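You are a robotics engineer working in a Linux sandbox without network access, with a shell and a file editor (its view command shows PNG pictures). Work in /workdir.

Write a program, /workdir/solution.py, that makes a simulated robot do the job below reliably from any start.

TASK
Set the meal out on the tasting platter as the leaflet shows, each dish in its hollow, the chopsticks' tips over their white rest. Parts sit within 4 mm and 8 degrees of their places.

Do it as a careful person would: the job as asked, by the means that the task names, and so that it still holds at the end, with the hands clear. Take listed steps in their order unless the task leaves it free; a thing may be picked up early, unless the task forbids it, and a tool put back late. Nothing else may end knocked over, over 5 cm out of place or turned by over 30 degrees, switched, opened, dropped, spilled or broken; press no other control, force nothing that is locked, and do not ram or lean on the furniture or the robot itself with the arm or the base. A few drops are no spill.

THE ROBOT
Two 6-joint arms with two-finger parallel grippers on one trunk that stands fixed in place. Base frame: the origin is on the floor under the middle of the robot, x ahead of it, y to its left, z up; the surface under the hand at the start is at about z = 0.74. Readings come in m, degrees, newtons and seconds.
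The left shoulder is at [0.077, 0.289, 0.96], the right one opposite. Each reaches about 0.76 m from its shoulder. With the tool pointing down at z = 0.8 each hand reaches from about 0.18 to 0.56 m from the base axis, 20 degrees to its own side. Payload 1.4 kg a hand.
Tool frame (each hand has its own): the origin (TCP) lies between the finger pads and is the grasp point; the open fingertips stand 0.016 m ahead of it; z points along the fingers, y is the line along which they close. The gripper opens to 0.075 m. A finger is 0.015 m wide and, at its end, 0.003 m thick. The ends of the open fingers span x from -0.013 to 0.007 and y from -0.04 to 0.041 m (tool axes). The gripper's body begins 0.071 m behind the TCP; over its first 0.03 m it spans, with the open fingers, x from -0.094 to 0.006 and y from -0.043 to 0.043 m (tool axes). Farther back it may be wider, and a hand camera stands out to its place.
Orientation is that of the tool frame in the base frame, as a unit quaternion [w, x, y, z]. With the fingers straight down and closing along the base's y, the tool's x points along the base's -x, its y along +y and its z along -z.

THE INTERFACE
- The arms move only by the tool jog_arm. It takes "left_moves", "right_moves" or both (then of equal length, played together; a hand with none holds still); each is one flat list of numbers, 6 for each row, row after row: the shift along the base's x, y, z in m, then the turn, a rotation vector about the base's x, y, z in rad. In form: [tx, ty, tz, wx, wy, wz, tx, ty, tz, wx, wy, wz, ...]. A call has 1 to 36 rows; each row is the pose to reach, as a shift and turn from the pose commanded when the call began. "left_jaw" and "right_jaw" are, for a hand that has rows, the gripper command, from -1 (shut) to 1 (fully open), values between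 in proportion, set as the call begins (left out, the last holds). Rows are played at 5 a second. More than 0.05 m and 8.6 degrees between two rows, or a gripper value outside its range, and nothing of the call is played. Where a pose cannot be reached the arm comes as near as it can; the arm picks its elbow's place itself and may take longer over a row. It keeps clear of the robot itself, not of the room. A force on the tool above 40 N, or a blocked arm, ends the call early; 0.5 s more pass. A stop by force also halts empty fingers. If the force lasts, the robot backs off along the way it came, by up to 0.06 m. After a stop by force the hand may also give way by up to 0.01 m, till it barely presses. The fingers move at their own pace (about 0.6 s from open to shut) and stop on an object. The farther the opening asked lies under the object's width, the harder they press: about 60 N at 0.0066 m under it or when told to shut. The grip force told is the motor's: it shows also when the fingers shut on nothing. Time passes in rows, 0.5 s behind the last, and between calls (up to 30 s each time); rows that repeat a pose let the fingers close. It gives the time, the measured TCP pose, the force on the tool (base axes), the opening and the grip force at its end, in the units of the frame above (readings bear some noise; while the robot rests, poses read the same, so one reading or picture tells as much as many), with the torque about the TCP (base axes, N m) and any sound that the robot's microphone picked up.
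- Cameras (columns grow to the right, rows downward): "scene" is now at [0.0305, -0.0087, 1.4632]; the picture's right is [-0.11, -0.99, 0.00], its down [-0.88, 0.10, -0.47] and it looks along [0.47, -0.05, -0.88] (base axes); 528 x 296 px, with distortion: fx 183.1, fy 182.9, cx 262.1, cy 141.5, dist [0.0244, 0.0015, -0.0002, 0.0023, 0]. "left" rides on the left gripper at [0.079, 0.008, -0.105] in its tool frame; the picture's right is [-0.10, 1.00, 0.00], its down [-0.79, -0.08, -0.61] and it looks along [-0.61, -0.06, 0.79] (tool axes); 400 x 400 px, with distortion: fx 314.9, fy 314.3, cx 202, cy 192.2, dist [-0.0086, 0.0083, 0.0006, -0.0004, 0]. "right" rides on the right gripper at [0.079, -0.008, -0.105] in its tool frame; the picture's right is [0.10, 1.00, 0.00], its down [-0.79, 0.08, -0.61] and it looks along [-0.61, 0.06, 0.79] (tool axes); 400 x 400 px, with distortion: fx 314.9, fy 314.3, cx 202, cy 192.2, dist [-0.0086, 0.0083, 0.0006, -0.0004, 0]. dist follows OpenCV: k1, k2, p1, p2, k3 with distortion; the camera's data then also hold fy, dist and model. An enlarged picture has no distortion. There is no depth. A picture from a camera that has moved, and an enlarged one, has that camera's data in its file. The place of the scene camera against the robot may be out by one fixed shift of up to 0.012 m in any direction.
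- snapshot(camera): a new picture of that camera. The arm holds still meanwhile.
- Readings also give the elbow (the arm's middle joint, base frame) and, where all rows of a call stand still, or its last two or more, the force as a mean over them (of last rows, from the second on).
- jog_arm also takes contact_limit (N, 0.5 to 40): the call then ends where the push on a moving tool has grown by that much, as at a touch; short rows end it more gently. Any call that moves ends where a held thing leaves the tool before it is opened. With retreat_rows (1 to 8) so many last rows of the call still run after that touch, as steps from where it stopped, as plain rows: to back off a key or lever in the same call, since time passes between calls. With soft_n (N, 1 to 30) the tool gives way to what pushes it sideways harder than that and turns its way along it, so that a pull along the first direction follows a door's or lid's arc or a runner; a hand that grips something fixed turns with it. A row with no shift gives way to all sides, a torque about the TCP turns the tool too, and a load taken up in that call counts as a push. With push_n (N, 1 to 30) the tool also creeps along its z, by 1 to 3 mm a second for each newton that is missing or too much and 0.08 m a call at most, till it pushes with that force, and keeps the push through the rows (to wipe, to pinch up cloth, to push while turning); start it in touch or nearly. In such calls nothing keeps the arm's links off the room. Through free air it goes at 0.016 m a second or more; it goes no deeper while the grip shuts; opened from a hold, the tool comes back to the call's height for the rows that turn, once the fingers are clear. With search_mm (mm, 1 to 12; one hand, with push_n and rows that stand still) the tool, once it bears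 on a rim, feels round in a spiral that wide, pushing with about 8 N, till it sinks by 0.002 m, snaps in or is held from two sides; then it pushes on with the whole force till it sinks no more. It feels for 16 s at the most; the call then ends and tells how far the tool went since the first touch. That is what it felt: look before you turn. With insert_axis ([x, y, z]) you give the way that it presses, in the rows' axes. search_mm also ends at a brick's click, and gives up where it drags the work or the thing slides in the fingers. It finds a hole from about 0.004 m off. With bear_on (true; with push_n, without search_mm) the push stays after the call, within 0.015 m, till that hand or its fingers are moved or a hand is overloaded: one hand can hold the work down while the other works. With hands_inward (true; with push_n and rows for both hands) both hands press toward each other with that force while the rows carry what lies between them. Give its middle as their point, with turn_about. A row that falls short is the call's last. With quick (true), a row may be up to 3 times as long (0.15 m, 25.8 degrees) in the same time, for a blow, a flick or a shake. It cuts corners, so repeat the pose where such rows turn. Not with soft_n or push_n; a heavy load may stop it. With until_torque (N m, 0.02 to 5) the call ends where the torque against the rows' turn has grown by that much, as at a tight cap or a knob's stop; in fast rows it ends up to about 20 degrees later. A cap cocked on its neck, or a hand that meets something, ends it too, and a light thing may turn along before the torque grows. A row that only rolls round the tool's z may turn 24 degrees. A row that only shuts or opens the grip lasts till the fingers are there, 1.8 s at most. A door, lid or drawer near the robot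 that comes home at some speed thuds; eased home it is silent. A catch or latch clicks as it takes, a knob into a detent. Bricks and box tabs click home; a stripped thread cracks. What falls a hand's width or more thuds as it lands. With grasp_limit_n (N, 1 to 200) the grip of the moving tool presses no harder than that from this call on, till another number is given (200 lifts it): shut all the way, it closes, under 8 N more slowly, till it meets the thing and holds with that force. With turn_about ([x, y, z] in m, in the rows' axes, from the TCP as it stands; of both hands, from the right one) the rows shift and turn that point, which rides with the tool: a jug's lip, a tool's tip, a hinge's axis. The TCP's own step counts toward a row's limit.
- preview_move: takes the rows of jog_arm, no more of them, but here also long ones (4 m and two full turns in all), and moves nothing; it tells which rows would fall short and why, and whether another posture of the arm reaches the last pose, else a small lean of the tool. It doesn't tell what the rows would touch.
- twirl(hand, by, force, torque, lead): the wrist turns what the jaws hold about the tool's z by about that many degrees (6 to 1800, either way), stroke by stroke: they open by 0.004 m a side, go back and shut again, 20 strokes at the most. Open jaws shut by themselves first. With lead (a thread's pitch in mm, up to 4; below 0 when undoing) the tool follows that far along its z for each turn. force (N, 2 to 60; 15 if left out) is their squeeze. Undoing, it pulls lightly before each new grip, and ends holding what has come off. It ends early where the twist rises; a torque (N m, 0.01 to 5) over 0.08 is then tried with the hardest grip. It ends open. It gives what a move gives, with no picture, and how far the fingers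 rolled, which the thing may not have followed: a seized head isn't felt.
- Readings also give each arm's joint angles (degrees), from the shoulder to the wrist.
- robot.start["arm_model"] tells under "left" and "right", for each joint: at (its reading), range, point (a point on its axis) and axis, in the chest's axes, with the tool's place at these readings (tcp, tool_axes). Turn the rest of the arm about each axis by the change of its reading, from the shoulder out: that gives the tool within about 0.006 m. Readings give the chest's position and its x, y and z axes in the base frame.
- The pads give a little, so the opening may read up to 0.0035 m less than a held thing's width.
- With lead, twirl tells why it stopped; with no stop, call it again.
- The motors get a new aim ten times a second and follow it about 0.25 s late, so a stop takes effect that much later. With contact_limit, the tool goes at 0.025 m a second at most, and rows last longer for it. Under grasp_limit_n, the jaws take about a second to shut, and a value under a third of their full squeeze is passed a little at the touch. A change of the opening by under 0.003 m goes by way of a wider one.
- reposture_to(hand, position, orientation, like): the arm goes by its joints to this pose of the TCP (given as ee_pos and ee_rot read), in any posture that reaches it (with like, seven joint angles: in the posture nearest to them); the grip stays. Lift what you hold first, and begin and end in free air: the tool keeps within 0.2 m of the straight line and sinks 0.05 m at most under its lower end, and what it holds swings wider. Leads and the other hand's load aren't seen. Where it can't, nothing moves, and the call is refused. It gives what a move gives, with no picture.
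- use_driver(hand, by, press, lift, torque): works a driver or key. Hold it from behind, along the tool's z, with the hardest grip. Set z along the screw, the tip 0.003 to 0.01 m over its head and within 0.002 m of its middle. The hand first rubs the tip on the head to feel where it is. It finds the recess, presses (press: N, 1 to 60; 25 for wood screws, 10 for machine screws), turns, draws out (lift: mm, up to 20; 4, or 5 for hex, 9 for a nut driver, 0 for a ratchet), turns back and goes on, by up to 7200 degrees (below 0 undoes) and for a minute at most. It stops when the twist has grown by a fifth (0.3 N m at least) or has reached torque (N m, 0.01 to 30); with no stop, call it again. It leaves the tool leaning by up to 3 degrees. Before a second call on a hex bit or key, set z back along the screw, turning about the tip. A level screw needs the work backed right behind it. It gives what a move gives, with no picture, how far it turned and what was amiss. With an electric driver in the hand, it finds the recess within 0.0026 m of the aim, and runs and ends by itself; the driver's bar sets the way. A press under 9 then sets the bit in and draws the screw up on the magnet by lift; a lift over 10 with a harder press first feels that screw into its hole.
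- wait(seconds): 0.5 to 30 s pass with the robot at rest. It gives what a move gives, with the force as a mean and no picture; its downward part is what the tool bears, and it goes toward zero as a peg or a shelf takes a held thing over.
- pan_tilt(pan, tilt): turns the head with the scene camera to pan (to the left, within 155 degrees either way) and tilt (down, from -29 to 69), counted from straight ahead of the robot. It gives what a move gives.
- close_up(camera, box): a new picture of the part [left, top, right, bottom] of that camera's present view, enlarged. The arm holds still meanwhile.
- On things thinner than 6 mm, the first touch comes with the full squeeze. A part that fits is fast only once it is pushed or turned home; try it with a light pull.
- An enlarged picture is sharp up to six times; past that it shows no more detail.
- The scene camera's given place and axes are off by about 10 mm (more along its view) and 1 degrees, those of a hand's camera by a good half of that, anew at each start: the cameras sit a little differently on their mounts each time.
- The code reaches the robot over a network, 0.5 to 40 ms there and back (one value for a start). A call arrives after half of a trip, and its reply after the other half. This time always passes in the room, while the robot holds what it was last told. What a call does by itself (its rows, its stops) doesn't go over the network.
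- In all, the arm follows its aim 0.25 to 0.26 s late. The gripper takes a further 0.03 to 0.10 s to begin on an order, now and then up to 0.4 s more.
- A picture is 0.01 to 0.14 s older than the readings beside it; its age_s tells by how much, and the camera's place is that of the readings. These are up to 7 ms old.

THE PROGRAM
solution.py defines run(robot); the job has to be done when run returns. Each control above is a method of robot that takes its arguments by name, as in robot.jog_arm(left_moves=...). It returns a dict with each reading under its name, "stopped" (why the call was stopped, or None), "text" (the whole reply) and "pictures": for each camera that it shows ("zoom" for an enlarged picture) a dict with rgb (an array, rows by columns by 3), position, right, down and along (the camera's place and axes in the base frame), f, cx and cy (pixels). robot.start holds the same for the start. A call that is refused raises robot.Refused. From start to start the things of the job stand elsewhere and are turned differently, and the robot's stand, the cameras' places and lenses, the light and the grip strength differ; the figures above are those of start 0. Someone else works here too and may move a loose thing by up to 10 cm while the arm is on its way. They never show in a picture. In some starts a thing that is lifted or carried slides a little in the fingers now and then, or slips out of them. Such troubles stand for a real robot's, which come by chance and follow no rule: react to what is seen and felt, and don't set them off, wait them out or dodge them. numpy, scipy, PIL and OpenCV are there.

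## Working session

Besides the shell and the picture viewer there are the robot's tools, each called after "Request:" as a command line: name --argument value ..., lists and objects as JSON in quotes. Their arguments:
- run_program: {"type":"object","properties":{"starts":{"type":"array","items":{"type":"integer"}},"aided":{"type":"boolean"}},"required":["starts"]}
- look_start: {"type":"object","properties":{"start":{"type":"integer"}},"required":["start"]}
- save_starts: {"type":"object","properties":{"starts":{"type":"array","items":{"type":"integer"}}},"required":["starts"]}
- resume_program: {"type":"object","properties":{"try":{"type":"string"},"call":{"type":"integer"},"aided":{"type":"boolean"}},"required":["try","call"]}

Start 0 reads:
t: 0.0
left_ee_pos: [0.3119, 0.1166, 0.9914]
left_ee_rot: [0.001, 0.003, 1.0, -0.004]
left_force: [-0.1, -0.4, -0.2]
left_torque: [0.0, -0.02, 0.0]
left_opening: 0.0747
left_grip_force: 0.0
left_joint angles: [31.6, 16.6, 0.0, 82.9, 80.2, 89.6, 31.3]
left_elbow: [0.1433, 0.25, 1.2151]
right_ee_pos: [0.2564, -0.4708, 0.9609]
right_ee_rot: [-0.001, 0.001, 1.0, -0.004]
right_force: [0.2, 0.2, 0.2]
right_torque: [0.0, 0.01, -0.03]
right_opening: 0.0752
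right_grip_force: 0.0
right_joint angles: [-35.1, 5.0, 0.0, 103.7, 71.1, 90.5, -35.0]
right_elbow: [0.0926, -0.3265, 1.2231]
chest position: [0.0, -0.0001, 0.96]
chest axes: [[1.0, -0.0002, 0.0], [0.0002, 1.0, 0.0], [0.0, 0.0, 1.0]]
head pan, tilt: [-6.4, 62.1]
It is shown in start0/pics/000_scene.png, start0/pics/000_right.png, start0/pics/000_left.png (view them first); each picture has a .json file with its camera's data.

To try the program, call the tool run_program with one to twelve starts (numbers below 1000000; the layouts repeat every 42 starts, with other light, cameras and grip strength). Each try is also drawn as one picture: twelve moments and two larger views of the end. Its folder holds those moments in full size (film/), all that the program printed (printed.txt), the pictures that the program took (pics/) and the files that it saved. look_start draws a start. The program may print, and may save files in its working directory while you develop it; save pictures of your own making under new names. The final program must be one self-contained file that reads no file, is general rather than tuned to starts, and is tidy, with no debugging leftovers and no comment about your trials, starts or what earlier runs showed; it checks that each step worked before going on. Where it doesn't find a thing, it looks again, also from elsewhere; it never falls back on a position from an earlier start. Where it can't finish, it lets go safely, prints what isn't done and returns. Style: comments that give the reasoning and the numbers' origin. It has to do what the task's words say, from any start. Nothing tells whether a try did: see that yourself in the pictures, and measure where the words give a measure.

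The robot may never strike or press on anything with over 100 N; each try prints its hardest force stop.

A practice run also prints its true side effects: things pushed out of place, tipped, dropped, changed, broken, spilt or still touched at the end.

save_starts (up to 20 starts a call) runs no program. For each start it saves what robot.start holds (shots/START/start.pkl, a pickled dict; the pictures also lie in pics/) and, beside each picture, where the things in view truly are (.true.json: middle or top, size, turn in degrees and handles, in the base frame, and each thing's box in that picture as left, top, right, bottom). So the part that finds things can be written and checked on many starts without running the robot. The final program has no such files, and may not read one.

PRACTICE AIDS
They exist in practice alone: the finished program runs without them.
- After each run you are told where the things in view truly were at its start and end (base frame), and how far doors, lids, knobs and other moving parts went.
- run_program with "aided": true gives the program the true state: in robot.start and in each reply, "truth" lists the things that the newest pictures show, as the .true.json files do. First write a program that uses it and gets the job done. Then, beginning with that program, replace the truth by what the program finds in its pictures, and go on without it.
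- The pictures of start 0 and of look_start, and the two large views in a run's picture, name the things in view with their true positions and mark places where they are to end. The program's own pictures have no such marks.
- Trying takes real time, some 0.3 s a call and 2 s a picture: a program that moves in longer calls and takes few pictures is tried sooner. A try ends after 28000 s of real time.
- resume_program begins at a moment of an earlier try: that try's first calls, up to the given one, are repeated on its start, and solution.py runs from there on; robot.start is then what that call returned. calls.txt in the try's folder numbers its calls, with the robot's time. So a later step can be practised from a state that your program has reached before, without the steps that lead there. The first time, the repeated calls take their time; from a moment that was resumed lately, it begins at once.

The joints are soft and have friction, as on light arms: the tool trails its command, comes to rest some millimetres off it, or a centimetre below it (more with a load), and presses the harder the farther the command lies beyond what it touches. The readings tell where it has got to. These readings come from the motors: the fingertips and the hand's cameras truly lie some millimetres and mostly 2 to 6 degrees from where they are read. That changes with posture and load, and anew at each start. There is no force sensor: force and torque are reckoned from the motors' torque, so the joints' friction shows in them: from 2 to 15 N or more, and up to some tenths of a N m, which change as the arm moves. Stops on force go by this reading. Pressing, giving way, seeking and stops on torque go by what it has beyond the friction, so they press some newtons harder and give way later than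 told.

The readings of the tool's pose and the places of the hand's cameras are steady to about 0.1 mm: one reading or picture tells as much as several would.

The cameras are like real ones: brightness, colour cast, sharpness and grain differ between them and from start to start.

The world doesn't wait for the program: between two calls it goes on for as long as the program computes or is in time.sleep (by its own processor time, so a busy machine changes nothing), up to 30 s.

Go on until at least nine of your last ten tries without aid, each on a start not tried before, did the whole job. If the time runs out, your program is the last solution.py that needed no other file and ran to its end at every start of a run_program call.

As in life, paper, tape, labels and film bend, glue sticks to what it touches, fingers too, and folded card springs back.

```bash
cd /workdir; ls -laR . | head -50; cat start0/pics/*.json; nproc; free -g; python3 -c "import cv2, scipy, numpy, sys; print(cv2.__version__, scipy.__version__, numpy.__version__, sys.version)"
```

```text
.:
total 16
drwxr-xr-x  4 agent agent 4096 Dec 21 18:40 .
drwxr-xr-x 22 root  root  4096 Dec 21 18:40 ..
drwxr-xr-x  2 agent agent 4096 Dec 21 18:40 pics
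drwxr-xr-x  3 agent agent 4096 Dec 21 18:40 start0

./pics:
total 8
drwxr-xr-x 2 agent agent 4096 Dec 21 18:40 .
drwxr-xr-x 4 agent agent 4096 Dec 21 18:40 ..

./start0:
total 12
drwxr-xr-x 3 agent agent 4096 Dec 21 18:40 .
drwxr-xr-x 4 agent agent 4096 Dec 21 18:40 ..
drwxr-xr-x 2 agent agent 4096 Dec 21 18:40 pics

./start0/pics:
total 624
drwxr-xr-x 2 agent agent   4096 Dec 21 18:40 .
drwxr-xr-x 3 agent agent   4096 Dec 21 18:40 ..
-rw-r--r-- 1 agent agent    277 Jan  1  1970 000_left.json
-rw-r--r-- 1 agent agent 199543 Jan  1  1970 000_left.png
-rw-r--r-- 1 agent agent    278 Jan  1  1970 000_right.json
-rw-r--r-- 1 agent agent 190236 Jan  1  1970 000_right.png
-rw-r--r-- 1 agent agent    277 Jan  1  1970 000_scene.json
-rw-r--r-- 1 agent agent 223293 Jan  1  1970 000_scene.png
{"position": [0.2322, 0.1262, 1.0969], "right": [0.1022, 0.9947, -0.01], "down": [0.7877, -0.0748, 0.6115], "along": [0.6075, -0.0704, -0.7912], "f": 314.9, "cx": 202.0, "cy": 192.2, "fy": 314.3, "dist": [-0.0086, 0.0083, 0.0006, -0.0004, 0], "model": "radial", "age_s": 0.097}{"position": [0.1775, -0.4793, 1.0656], "right": [-0.0956, 0.9954, -0.0083], "down": [0.7902, 0.081, 0.6075], "along": [0.6053, 0.0516, -0.7943], "f": 314.9, "cx": 202.0, "cy": 192.2, "fy": 314.3, "dist": [-0.0086, 0.0083, 0.0006, -0.0004, 0], "model": "radial", "age_s": 0.099}{"position": [0.0305, -0.0087, 1.4632], "right": [-0.1121, -0.9937, 0.0], "down": [-0.878, 0.0991, -0.4682], "along": [0.4653, -0.0525, -0.8836], "f": 183.1, "cx": 262.1, "cy": 141.5, "fy": 182.9, "dist": [0.0244, 0.0015, -0.0002, 0.0023, 0], "model": "radial", "age_s": 0.072}2
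               total        used        free      shared  buff/cache   available
Mem:               3           0           3           0           0           3
Swap:              0           0           0
4.12.0 1.16.1 2.3.5 3.13.15 (main, Aug  5 2026, 12:25:43) [GCC 15.3.0]
```

View /workdir/start0/pics/000_scene.png

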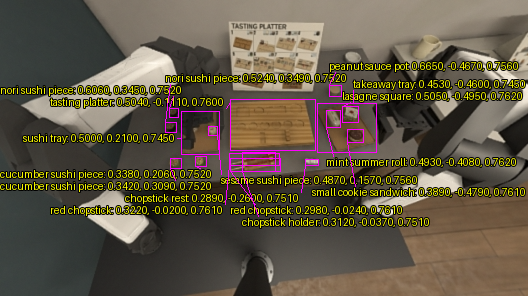

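View /workdir/start0/pics/000_right.png

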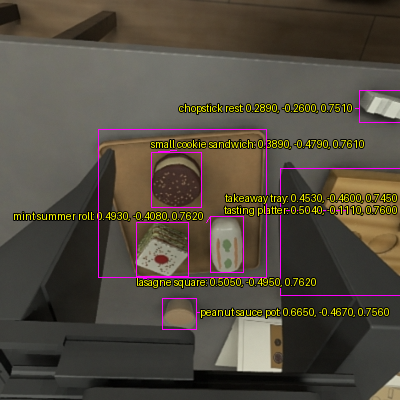

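View /workdir/start0/pics/000_left.png

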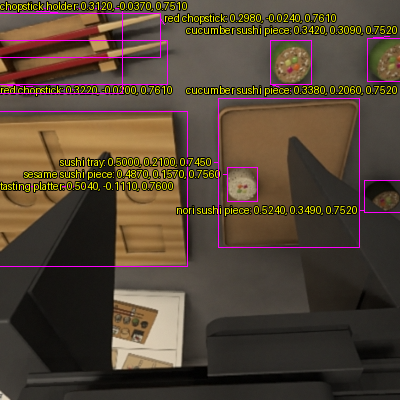

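Request:
save_starts --starts '[0,1,2,3,4,5,6,7,8,9,10,11,12,13,14,15,16,17,18,19]'

```text
shots/0: start.pkl, pics/000_scene.true.json, pics/000_right.true.json, pics/000_left.true.json
shots/1: start.pkl, pics/000_scene.true.json, pics/000_right.true.json, pics/000_left.true.json
shots/2: start.pkl, pics/000_scene.true.json, pics/000_right.true.json, pics/000_left.true.json
shots/3: start.pkl, pics/000_scene.true.json, pics/000_right.true.json, pics/000_left.true.json
shots/4: start.pkl, pics/000_scene.true.json, pics/000_right.true.json, pics/000_left.true.json
shots/5: start.pkl, pics/000_scene.true.json, pics/000_right.true.json, pics/000_left.true.json
shots/6: start.pkl, pics/000_scene.true.json, pics/000_right.true.json, pics/000_left.true.json
shots/7: start.pkl, pics/000_scene.true.json, pics/000_right.true.json, pics/000_left.true.json
shots/8: start.pkl, pics/000_scene.true.json, pics/000_right.true.json, pics/000_left.true.json
shots/9: start.pkl, pics/000_scene.true.json, pics/000_right.true.json, pics/000_left.true.json
shots/10: start.pkl, pics/000_scene.true.json, pics/000_right.true.json, pics/000_left.true.json
shots/11: start.pkl, pics/000_scene.true.json, pics/000_right.true.json, pics/000_left.true.json
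shots/12: start.pkl, pics/000_scene.true.json, pics/000_right.true.json, pics/000_left.true.json
shots/13: start.pkl, pics/000_scene.true.json, pics/000_right.true.json, pics/000_left.true.json
shots/14: start.pkl, pics/000_scene.true.json, pics/000_right.true.json, pics/000_left.true.json
shots/15: start.pkl, pics/000_scene.true.json, pics/000_right.true.json, pics/000_left.true.json
shots/16: start.pkl, pics/000_scene.true.json, pics/000_right.true.json, pics/000_left.true.json
shots/17: start.pkl, pics/000_scene.true.json, pics/000_right.true.json, pics/000_left.true.json
shots/18: start.pkl, pics/000_scene.true.json, pics/000_right.true.json, pics/000_left.true.json
shots/19: start.pkl, pics/000_scene.true.json, pics/000_right.true.json, pics/000_left.true.json
```

Request:
look_start --start 1

```text
t: 0.0
left_ee_pos: [0.3113, 0.2435, 0.9634]
left_ee_rot: [0.007, 0.001, 1.0, -0.006]
left_force: [0.8, 1.0, 0.1]
left_torque: [0.01, 0.03, 0.03]
left_opening: 0.0751
left_grip_force: 0.1
left_joint angles: [10.5, 5.4, 0.0, 102.5, 71.2, 89.5, 10.5]
left_elbow: [0.1031, 0.2926, 1.2241]
right_ee_pos: [0.267, -0.0617, 0.9628]
right_ee_rot: [0.003, -0.003, 1.0, 0.001]
right_force: [-0.2, -0.4, -0.2]
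right_torque: [0.04, -0.02, 0.0]
right_opening: 0.0749
right_grip_force: 0.0
right_joint angles: [43.7, 16.0, 0.0, 90.1, 73.5, 90.2, 43.4]
right_elbow: [0.1241, -0.2377, 1.2139]
chest position: [0.0, 0.0001, 0.9601]
chest axes: [[1.0, -0.0002, 0.0], [0.0002, 1.0, 0.0], [0.0, 0.0, 1.0]]
head pan, tilt: [8.8, 61.6]
pictures: runs/002_start1/pics/000_scene.png, runs/002_start1/pics/000_right.png, runs/002_start1/pics/000_left.png
```

```bash
cd /workdir; ls shots/0 shots/0/pics; cat shots/0/pics/000_scene.true.json; echo; python3 -c "
import pickle
d=pickle.load(open('shots/0/start.pkl','rb'))
for k,v in d.items():
    if k=='pictures':
        for c,p in v.items():
            print(c,{a:(b.shape if hasattr(b,'shape') and b.ndim>1 else b) for a,b in p.items()})
    else: print(k,v)
"
```

```text
shots/0:
pics
start.pkl

shots/0/pics:
000_left.json
000_left.png
000_left.true.json
000_right.json
000_right.png
000_right.true.json
000_scene.json
000_scene.png
000_scene.true.json
{"time_s": 0.0, "things": [{"name": "tasting platter", "centre": [0.504, -0.111, 0.76], "size": [0.37, 0.25, 0.041], "yaw": -92.0, "tilt": 0, "foot_top_z": [0.74, 0.781], "box": [230, 99, 315, 150]}, {"name": "nori sushi piece", "centre": [0.606, 0.345, 0.752], "size": [0.038, 0.038, 0.025], "yaw": -150.0, "tilt": 0, "foot_top_z": [0.74, 0.765], "box": [169, 108, 178, 117]}, {"name": "cucumber sushi piece", "centre": [0.338, 0.206, 0.752], "size": [0.038, 0.038, 0.025], "yaw": -47.0, "tilt": 0, "foot_top_z": [0.74, 0.765], "box": [195, 156, 206, 166]}, {"name": "sesame sushi piece", "centre": [0.487, 0.157, 0.756], "size": [0.038, 0.038, 0.025], "yaw": 106.0, "tilt": 0, "foot_top_z": [0.744, 0.769], "box": [208, 126, 217, 135]}, {"name": "nori sushi piece", "centre": [0.524, 0.349, 0.752], "size": [0.038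, 0.038, 0.025], "yaw": -137.0, "tilt": 0, "foot_top_z": [0.74, 0.765], "box": [165, 122, 176, 132]}, {"name": "cucumber sushi piece", "centre": [0.342, 0.309, 0.752], "size": [0.038, 0.038, 0.025], "yaw": 32.0, "tilt": 0, "foot_top_z": [0.74, 0.765], "box": [170, 158, 181, 168]}, {"name": "lasagne square", "centre": [0.505, -0.495, 0.762], "size": [0.054, 0.054, 0.036], "yaw": -120.0, "tilt": 0, "foot_top_z": [0.744, 0.78], "box": [342, 106, 358, 122]}, {"name": "peanut sauce pot", "centre": [0.665, -0.467, 0.756], "size": [0.055, 0.055, 0.033], "yaw": 123.0, "tilt": 0, "foot_top_z": [0.74, 0.773], "box": [329, 85, 341, 96]}, {"name": "mint summer roll", "centre": [0.493, -0.408, 0.762], "size": [0.092, 0.042, 0.036], "yaw": 9.0, "tilt": 0, "foot_top_z": [0.744, 0.78], "box": [326, 110, 340, 127]}, {"name": "small cookie sandwich", "centre": [0.389, -0.479, 0.761], "size": [0.057, 0.057, 0.034], "yaw": 122.0, "tilt": 0, "foot_top_z": [0.744, 0.778], "box": [347, 129, 363, 142]}, {"name": "chopstick rest", "centre": [0.289, -0.26, 0.751], "size": [0.016, 0.052, 0.022], "yaw": 171.0, "tilt": 0, "foot_top_z": [0.74, 0.762], "box": [305, 159, 318, 165]}, {"name": "red chopstick", "centre": [0.298, -0.024, 0.761], "size": [0.21, 0.006, 0.006], "yaw": -83.0, "tilt": 0, "foot_top_z": [0.758, 0.764], "box": [230, 158, 280, 171]}, {"name": "red chopstick", "centre": [0.322, -0.02, 0.761], "size": [0.21, 0.006, 0.006], "yaw": -83.0, "tilt": 0, "foot_top_z": [0.758, 0.764], "box": [229, 153, 279, 165]}, {"name": "chopstick holder", "centre": [0.312, -0.037, 0.751], "size": [0.13, 0.052, 0.022], "yaw": -83.0, "tilt": 0, "foot_top_z": [0.74, 0.762], "box": [242, 152, 275, 171]}, {"name": "takeaway tray", "centre": [0.453, -0.46, 0.745], "size": [0.19, 0.23, 0.011], "yaw": -81.0, "tilt":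 0, "foot_top_z": [0.74, 0.751], "box": [317, 103, 376, 152]}, {"name": "sushi tray", "centre": [0.5, 0.21, 0.745], "size": [0.16, 0.23, 0.011], "yaw": -90.0, "tilt": 0, "foot_top_z": [0.74, 0.751], "box": [181, 111, 219, 154]}]}
stopped None
text t: 0.0
left_ee_pos: [0.3119, 0.1166, 0.9914]
left_ee_rot: [0.001, 0.003, 1.0, -0.004]
left_force: [-0.1, -0.4, -0.2]
left_torque: [0.0, -0.02, 0.0]
left_opening: 0.0747
left_grip_force: 0.0
left_joint angles: [31.6, 16.6, 0.0, 82.9, 80.2, 89.6, 31.3]
left_elbow: [0.1433, 0.25, 1.2151]
right_ee_pos: [0.2564, -0.4708, 0.9609]
right_ee_rot: [-0.001, 0.001, 1.0, -0.004]
right_force: [0.2, 0.2, 0.2]
right_torque: [0.0, 0.01, -0.03]
right_opening: 0.0752
right_grip_force: 0.0
right_joint angles: [-35.1, 5.0, 0.0, 103.7, 71.1, 90.5, -35.0]
right_elbow: [0.0926, -0.3265, 1.2231]
chest position: [0.0, -0.0001, 0.96]
chest axes: [[1.0, -0.0002, 0.0], [0.0002, 1.0, 0.0], [0.0, 0.0, 1.0]]
head pan, tilt: [-6.4, 62.1]
t 0.0
left_ee_pos [0.3119, 0.1166, 0.9914]
left_ee_rot [0.001, 0.003, 1.0, -0.004]
left_force [-0.1, -0.4, -0.2]
left_torque [0.0, -0.02, 0.0]
left_opening 0.0747
left_grip_force 0.0
left_joint angles [31.6, 16.6, 0.0, 82.9, 80.2, 89.6, 31.3]
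left_elbow [0.1433, 0.25, 1.2151]
right_ee_pos [0.2564, -0.4708, 0.9609]
right_ee_rot [-0.001, 0.001, 1.0, -0.004]
right_force [0.2, 0.2, 0.2]
right_torque [0.0, 0.01, -0.03]
right_opening 0.0752
right_grip_force 0.0
right_joint angles [-35.1, 5.0, 0.0, 103.7, 71.1, 90.5, -35.0]
right_elbow [0.0926, -0.3265, 1.2231]
chest position [0.0, -0.0001, 0.96]
chest axes [[1.0, -0.0002, 0.0], [0.0002, 1.0, 0.0], [0.0, 0.0, 1.0]]
head pan, tilt [-6.4, 62.1]
scene {'position': array([ 0.0305, -0.0087,  1.4632]), 'right': array([-0.1121, -0.9937,  0.    ]), 'down': array([-0.878 ,  0.0991, -0.4682]), 'along': array([ 0.4653, -0.0525, -0.8836]), 'f': 183.1, 'cx': 262.1, 'cy': 141.5, 'fy': 182.9, 'dist': array([ 0.0244,  0.0015, -0.0002,  0.0023,  0.    ]), 'model': 'radial', 'age_s': 0.072, 'rgb': (296, 528, 3)}
right {'position': array([ 0.1775, -0.4793,  1.0656]), 'right': array([-0.0956,  0.9954, -0.0083]), 'down': array([0.7902, 0.081 , 0.6075]), 'along': array([ 0.6053,  0.0516, -0.7943]), 'f': 314.9, 'cx': 202.0, 'cy': 192.2, 'fy': 314.3, 'dist': array([-0.0086,  0.0083,  0.0006, -0.0004,  0.    ]), 'model': 'radial', 'age_s': 0.099, 'rgb': (400, 400, 3)}
left {'position': array([0.2322, 0.1262, 1.0969]), 'right': array([ 0.1022,  0.9947, -0.01  ]), 'down': array([ 0.7877, -0.0748,  0.6115]), 'along': array([ 0.6075, -0.0704, -0.7912]), 'f': 314.9, 'cx': 202.0, 'cy': 192.2, 'fy': 314.3, 'dist': array([-0.0086,  0.0083,  0.0006, -0.0004,  0.    ]), 'model': 'radial', 'age_s': 0.097, 'rgb': (400, 400, 3)}
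arm_model {'left': {'at': [31.62, 16.57, 0.0, 82.92, 80.18, 89.58, 31.35], 'range': [[-148.0, 173.0], [-88.0, 118.0], [0.0, 0.0], [2.0, 175.0], [-88.0, 88.0], [2.0, 178.0], [-118.0, 118.0]], 'point': [[0.06, 0.3, -0.0409], [0.077, 0.2895, 0.0], [0.077, 0.2895, 0.0], [0.1411, 0.25, 0.253], [0.3553, 0.1181, 0.2718], [0.3893, 0.0972, 0.198], [0.3558, 0.1176, 0.1625]], 'axis': [[0.0, 0.0, -1.0], [0.5243, 0.8515, 0.0], [0.0, 0.0, 0.0], [0.5243, 0.8515, 0.0], [0.5243, 0.8515, 0.0], [0.8515, -0.5243, 0.0057], [-0.0011, 0.0092, 1.0]], 'slides': [False, False, False, False, False, False, False], 'tcp': [0.3119, 0.1166, 0.0315], 'tool_axes': [[-1.0, 0.0047, -0.0011], [0.0047, 0.9999, -0.0092], [0.0011, -0.0092, -1.0]]}, 'right': {'at': [-35.12, 4.99, 0.0, 103.74, 71.11, 90.47, -35.02], 'range': [[-148.0, 173.0], [-88.0, 118.0], [0.0, 0.0], [2.0, 175.0], [-88.0, 88.0], [2.0, 178.0], [-118.0, 118.0]], 'point': [[0.06, -0.3, -0.0409], [0.0764, -0.3115, 0.0], [0.0764, -0.3115, 0.0], [0.0952, -0.3247, 0.263], [0.3007, -0.4693, 0.2411], [0.3332, -0.4921, 0.1672], [0.3008, -0.4697, 0.1318]], 'axis': [[0.0, 0.0, 1.0], [0.5753, 0.818, 0.0], [0.0, 0.0, 0.0], [0.5753, 0.818, 0.0], [0.5753, 0.818, 0.0], [-0.818, 0.5753, -0.0027], [-0.0025, -0.0083, -1.0]], 'slides': [False, False, False, False, False, False, False], 'tcp': [0.2564, -0.4707, 0.001], 'tool_axes': [[-1.0, 0.0017, 0.0025], [0.0016, 1.0, -0.0083], [-0.0025, -0.0083, -1.0]]}}
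```

View /workdir/runs/002_start1/pics/000_scene.png

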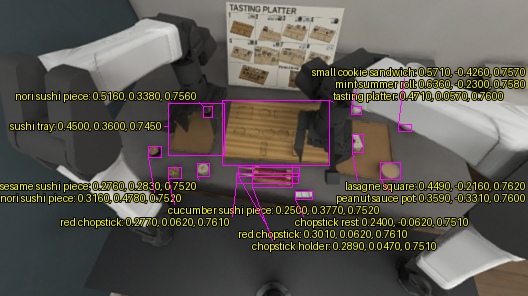

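```bash
cd /workdir; cat > solution.py <<'EOF'
import numpy as np
def run(robot):
    r = robot.close_up(camera="scene", box=[222, 15, 332, 100])
    print(r["text"]); print({k:(v.shape if k=='rgb' else v) for k,v in r["pictures"]["zoom"].items()})
    r = robot.close_up(camera="scene", box=[226, 30, 280, 66])
    r = robot.close_up(camera="scene", box=[272, 30, 328, 66])
    r = robot.close_up(camera="scene", box=[226, 58, 280, 94])
    r = robot.close_up(camera="scene", box=[272, 58, 328, 94])
    r = robot.close_up(camera="scene", box=[222, 92, 322, 156])
    print(r["text"]); print({k:(v.shape if k=='rgb' else v) for k,v in r["pictures"]["zoom"].items()})
    r = robot.close_up(camera="scene", box=[222, 140, 322, 180])
    r = robot.close_up(camera="scene", box=[310, 75, 390, 160])
    r = robot.close_up(camera="scene", box=[155, 95, 235, 175])
    print(robot.start.get("truth"))
EOF
```

```text
(no output)
```

Request:
run_program --starts '[0]' --aided true

```text
start 0: the program ran to its end; ended at 0 s after 9 calls; force stops 0; side effects: none; picture: runs/003_start0/film.png
truly, at the start (base frame, m): tasting platter middle [0.504, -0.111, 0.76], turned -92.0 degrees; nori sushi piece middle [0.606, 0.345, 0.752], turned -150.0 degrees; cucumber sushi piece middle [0.338, 0.206, 0.752], turned -47.0 degrees; sesame sushi piece middle [0.487, 0.157, 0.756], turned 106.0 degrees; nori sushi piece middle [0.524, 0.349, 0.752], turned -137.0 degrees; cucumber sushi piece middle [0.342, 0.309, 0.752], turned 32.0 degrees; lasagne square middle [0.505, -0.495, 0.762], turned -120.0 degrees; peanut sauce pot middle [0.665, -0.467, 0.756], turned 123.0 degrees; mint summer roll middle [0.493, -0.408, 0.762], turned 9.0 degrees; small cookie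 sandwich middle [0.389, -0.479, 0.761], turned 122.0 degrees; chopstick rest middle [0.289, -0.26, 0.751], turned 171.0 degrees; red chopstick middle [0.298, -0.024, 0.761], turned -83.0 degrees; red chopstick middle [0.322, -0.02, 0.761], turned -83.0 degrees; chopstick holder middle [0.312, -0.037, 0.751], turned -83.0 degrees; takeaway tray middle [0.453, -0.46, 0.745], turned -81.0 degrees; sushi tray middle [0.5, 0.21, 0.745], turned -90.0 degrees
truly, at the end (base frame, m): tasting platter middle [0.504, -0.111, 0.76], turned -92.0 degrees; nori sushi piece middle [0.606, 0.345, 0.752], turned -150.0 degrees; cucumber sushi piece middle [0.338, 0.206, 0.752], turned -47.0 degrees; sesame sushi piece middle [0.511, 0.247, 0.756], turned -150.0 degrees; sesame sushi piece middle [0.487, 0.157, 0.756], turned 106.0 degrees; nori sushi piece middle [0.524, 0.349, 0.752], turned -137.0 degrees; cucumber sushi piece middle [0.342, 0.309, 0.752], turned 32.0 degrees; lasagne square middle [0.505, -0.495, 0.762], turned -120.0 degrees; peanut sauce pot middle [0.665, -0.467, 0.756], turned 123.0 degrees; mint summer roll middle [0.493, -0.408, 0.762], turned 9.0 degrees; small cookie sandwich middle [0.389, -0.479, 0.761], turned 122.0 degrees; chopstick rest middle [0.289, -0.26, 0.751], turned 171.0 degrees; red chopstick middle [0.298, -0.024, 0.761], turned -83.0 degrees; red chopstick middle [0.322, -0.02, 0.761], turned -83.0 degrees; chopstick holder middle [0.312, -0.037, 0.751], turned -83.0 degrees; takeaway tray middle [0.453, -0.46, 0.745], turned -81.0 degrees
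0989, -0.4682]), 'along': array([ 0.4653, -0.0524, -0.8836]), 'f': 847.9, 'cx': 218.9, 'cy': 228.8, 'age_s': 0.091, 'rgb': (296, 528, 3)}
[{'name': 'tasting platter', 'centre': [0.504, -0.111, 0.76], 'size': [0.37, 0.25, 0.041], 'yaw': -92.0, 'tilt': 0, 'foot_top_z': [0.74, 0.781]}, {'name': 'nori sushi piece', 'centre': [0.606, 0.345, 0.752], 'size': [0.038, 0.038, 0.025], 'yaw': -150.0, 'tilt': 0, 'foot_top_z': [0.74, 0.765]}, {'name': 'cucumber sushi piece', 'centre': [0.338, 0.206, 0.752], 'size': [0.038, 0.038, 0.025], 'yaw': -47.0, 'tilt': 0, 'foot_top_z': [0.74, 0.765]}, {'name': 'sesame sushi piece', 'centre': [0.487, 0.157, 0.756], 'size': [0.038, 0.038, 0.025], 'yaw': 106.0, 'tilt': 0, 'foot_top_z': [0.744, 0.769]}, {'name': 'nori sushi piece', 'centre': [0.524, 0.349, 0.752], 'size': [0.038, 0.038, 0.025], 'yaw': -137.0, 'tilt': 0, 'foot_top_z': [0.74, 0.765]}, {'name': 'cucumber sushi piece', 'centre': [0.342, 0.309, 0.752], 'size': [0.038, 0.038, 0.025], 'yaw': 32.0, 'tilt': 0, 'foot_top_z': [0.74, 0.765]}, {'name': 'lasagne square', 'centre': [0.505, -0.495, 0.762], 'size': [0.054, 0.054, 0.036], 'yaw': -120.0, 'tilt': 0, 'foot_top_z': [0.744, 0.78]}, {'name': 'peanut sauce pot', 'centre': [0.665, -0.467, 0.756], 'size': [0.055, 0.055, 0.033], 'yaw': 123.0, 'tilt': 0, 'foot_top_z': [0.74, 0.773]}, {'name': 'mint summer roll', 'centre': [0.493, -0.408, 0.762], 'size': [0.092, 0.042, 0.036], 'yaw': 9.0, 'tilt': 0, 'foot_top_z': [0.744, 0.78]}, {'name': 'small cookie sandwich', 'centre': [0.389, -0.479, 0.761], 'size': [0.057, 0.057, 0.034], 'yaw': 122.0, 'tilt': 0, 'foot_top_z': [0.744, 0.778]}, {'name': 'chopstick rest', 'centre': [0.289, -0.26, 0.751], 'size': [0.016, 0.052, 0.022], 'yaw': 171.0, 'tilt': 0, 'foot_top_z': [0.74, 0.762]}, {'name': 'red chopstick',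 'centre': [0.298, -0.024, 0.761], 'size': [0.21, 0.006, 0.006], 'yaw': -83.0, 'tilt': 0, 'foot_top_z': [0.758, 0.764]}, {'name': 'red chopstick', 'centre': [0.322, -0.02, 0.761], 'size': [0.21, 0.006, 0.006], 'yaw': -83.0, 'tilt': 0, 'foot_top_z': [0.758, 0.764]}, {'name': 'chopstick holder', 'centre': [0.312, -0.037, 0.751], 'size': [0.13, 0.052, 0.022], 'yaw': -83.0, 'tilt': 0, 'foot_top_z': [0.74, 0.762]}, {'name': 'takeaway tray', 'centre': [0.453, -0.46, 0.745], 'size': [0.19, 0.23, 0.011], 'yaw': -81.0, 'tilt': 0, 'foot_top_z': [0.74, 0.751]}, {'name': 'sushi tray', 'centre': [0.5, 0.21, 0.745], 'size': [0.16, 0.23, 0.011], 'yaw': -90.0, 'tilt': 0, 'foot_top_z': [0.74, 0.751]}]
```

```bash
cd /workdir; ls -R runs/003_start0; cat runs/003_start0/printed.txt | head -60 | cut -c1-400; cat runs/003_start0/calls.txt
```

```text
runs/003_start0:
calls.txt
film
film.png
pics
printed.txt
solution.py

runs/003_start0/film:
00_0s.png
01_0s.png
02_0s.png
03_0s.png
04_0s.png
05_0s.png
06_0s.png
07_0s.png
08_0s.png
09_0s.png
10_0s.png
11_0s.png

runs/003_start0/pics:
000_left.json
000_left.png
000_right.json
000_right.png
000_scene.json
000_scene.png
001_zoom.json
001_zoom.png
002_zoom.json
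002_zoom.png
003_zoom.json
003_zoom.png
004_zoom.json
004_zoom.png
005_zoom.json
005_zoom.png
006_zoom.json
006_zoom.png
007_zoom.json
007_zoom.png
008_zoom.json
008_zoom.png
009_zoom.json
009_zoom.png
3.53 times; it has an f, cx and cy of its own
{'position': array([ 0.0305, -0.0087,  1.4632]), 'right': array([-0.112 , -0.9937,  0.    ]), 'down': array([-0.8781,  0.0989, -0.4682]), 'along': array([ 0.4653, -0.0524, -0.8836]), 'f': 647.1, 'cx': 212.1, 'cy': 442.0, 'age_s': 0.089, 'rgb': (296, 528, 3)}
4.63 times; it has an f, cx and cy of its own
{'position': array([ 0.0305, -0.0087,  1.4632]), 'right': array([-0.1119, -0.9937,  0.    ]), 'down': array([-0.8781,  0.0989, -0.4682]), 'along': array([ 0.4653, -0.0524, -0.8836]), 'f': 847.9, 'cx': 218.9, 'cy': 228.8, 'age_s': 0.091, 'rgb': (296, 528, 3)}
[{'name': 'tasting platter', 'centre': [0.504, -0.111, 0.76], 'size': [0.37, 0.25, 0.041], 'yaw': -92.0, 'tilt': 0, 'foot_top_z': [0.74, 0.781]}, {'name': 'nori sushi piece', 'centre': [0.606, 0.345, 0.752], 'size': [0.038, 0.038, 0.025], 'yaw': -150.0, 'tilt': 0, 'foot_top_z': [0.74, 0.765]}, {'name': 'cucumber sushi piece', 'centre': [0.338, 0.206, 0.752], 'size': [0.038, 0.038, 0.025], 'yaw': -
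1 0.1 s close_up
2 0.1 s close_up
3 0.1 s close_up
4 0.1 s close_up
5 0.2 s close_up
6 0.2 s close_up
7 0.2 s close_up
8 0.3 s close_up
9 0.3 s close_up
```

View /workdir/runs/003_start0/film.png

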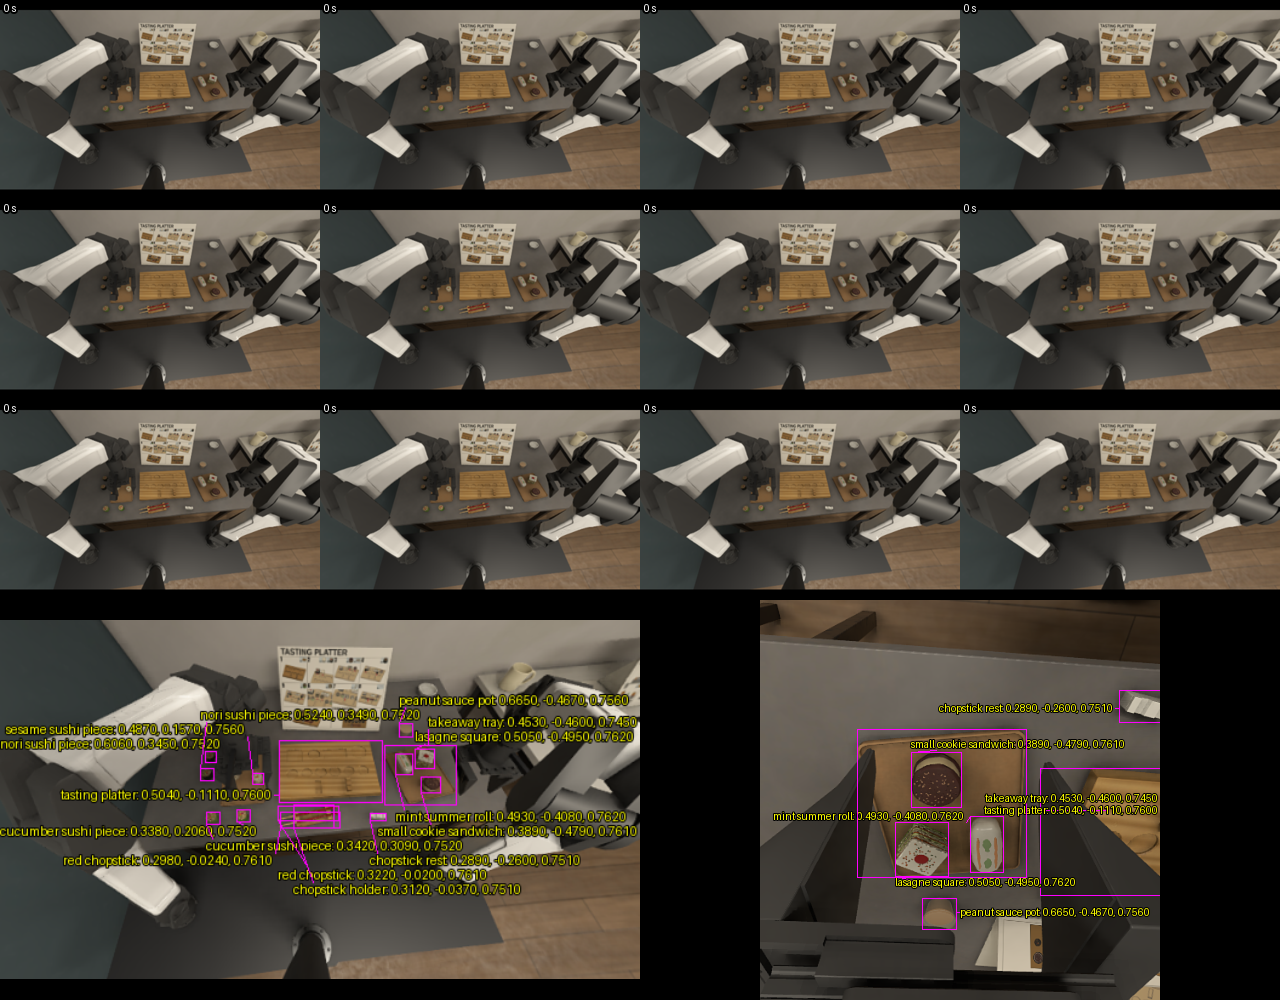

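```bash
cd /workdir; mkdir -p my; cat > tile.py <<'EOF'
import sys, cv2, numpy as np
def tile(files, out, cols=2, scale=1.0):
    ims=[cv2.imread(f) if isinstance(f,str) else f for f in files]
    ims=[cv2.resize(i,None,fx=scale,fy=scale,interpolation=cv2.INTER_CUBIC if scale>1 else cv2.INTER_AREA) if scale!=1 else i for i in ims]
    h=max(i.shape[0] for i in ims); w=max(i.shape[1] for i in ims)
    rows=(len(ims)+cols-1)//cols
    o=np.zeros((rows*h,cols*w,3),np.uint8)
    for k,i in enumerate(ims):
        if i.ndim==2: i=cv2.cvtColor(i,cv2.COLOR_GRAY2BGR)
        o[(k//cols)*h:(k//cols)*h+i.shape[0],(k%cols)*w:(k%cols)*w+i.shape[1]]=i
    cv2.imwrite(out,o)
if __name__=="__main__":
    tile(sys.argv[4:],sys.argv[1],int(sys.argv[2]),float(sys.argv[3]))
EOF
P=runs/003_start0/pics; python3 tile.py my/a.png 2 1.5 $P/002_zoom.png $P/003_zoom.png $P/004_zoom.png $P/005_zoom.png;  python3 tile.py my/b.png 2 1.5 $P/006_zoom.png $P/007_zoom.png $P/008_zoom.png $P/009_zoom.png; python3 tile.py my/c.png 1 2.5 $P/001_zoom.png
```

```text
(no output)
```

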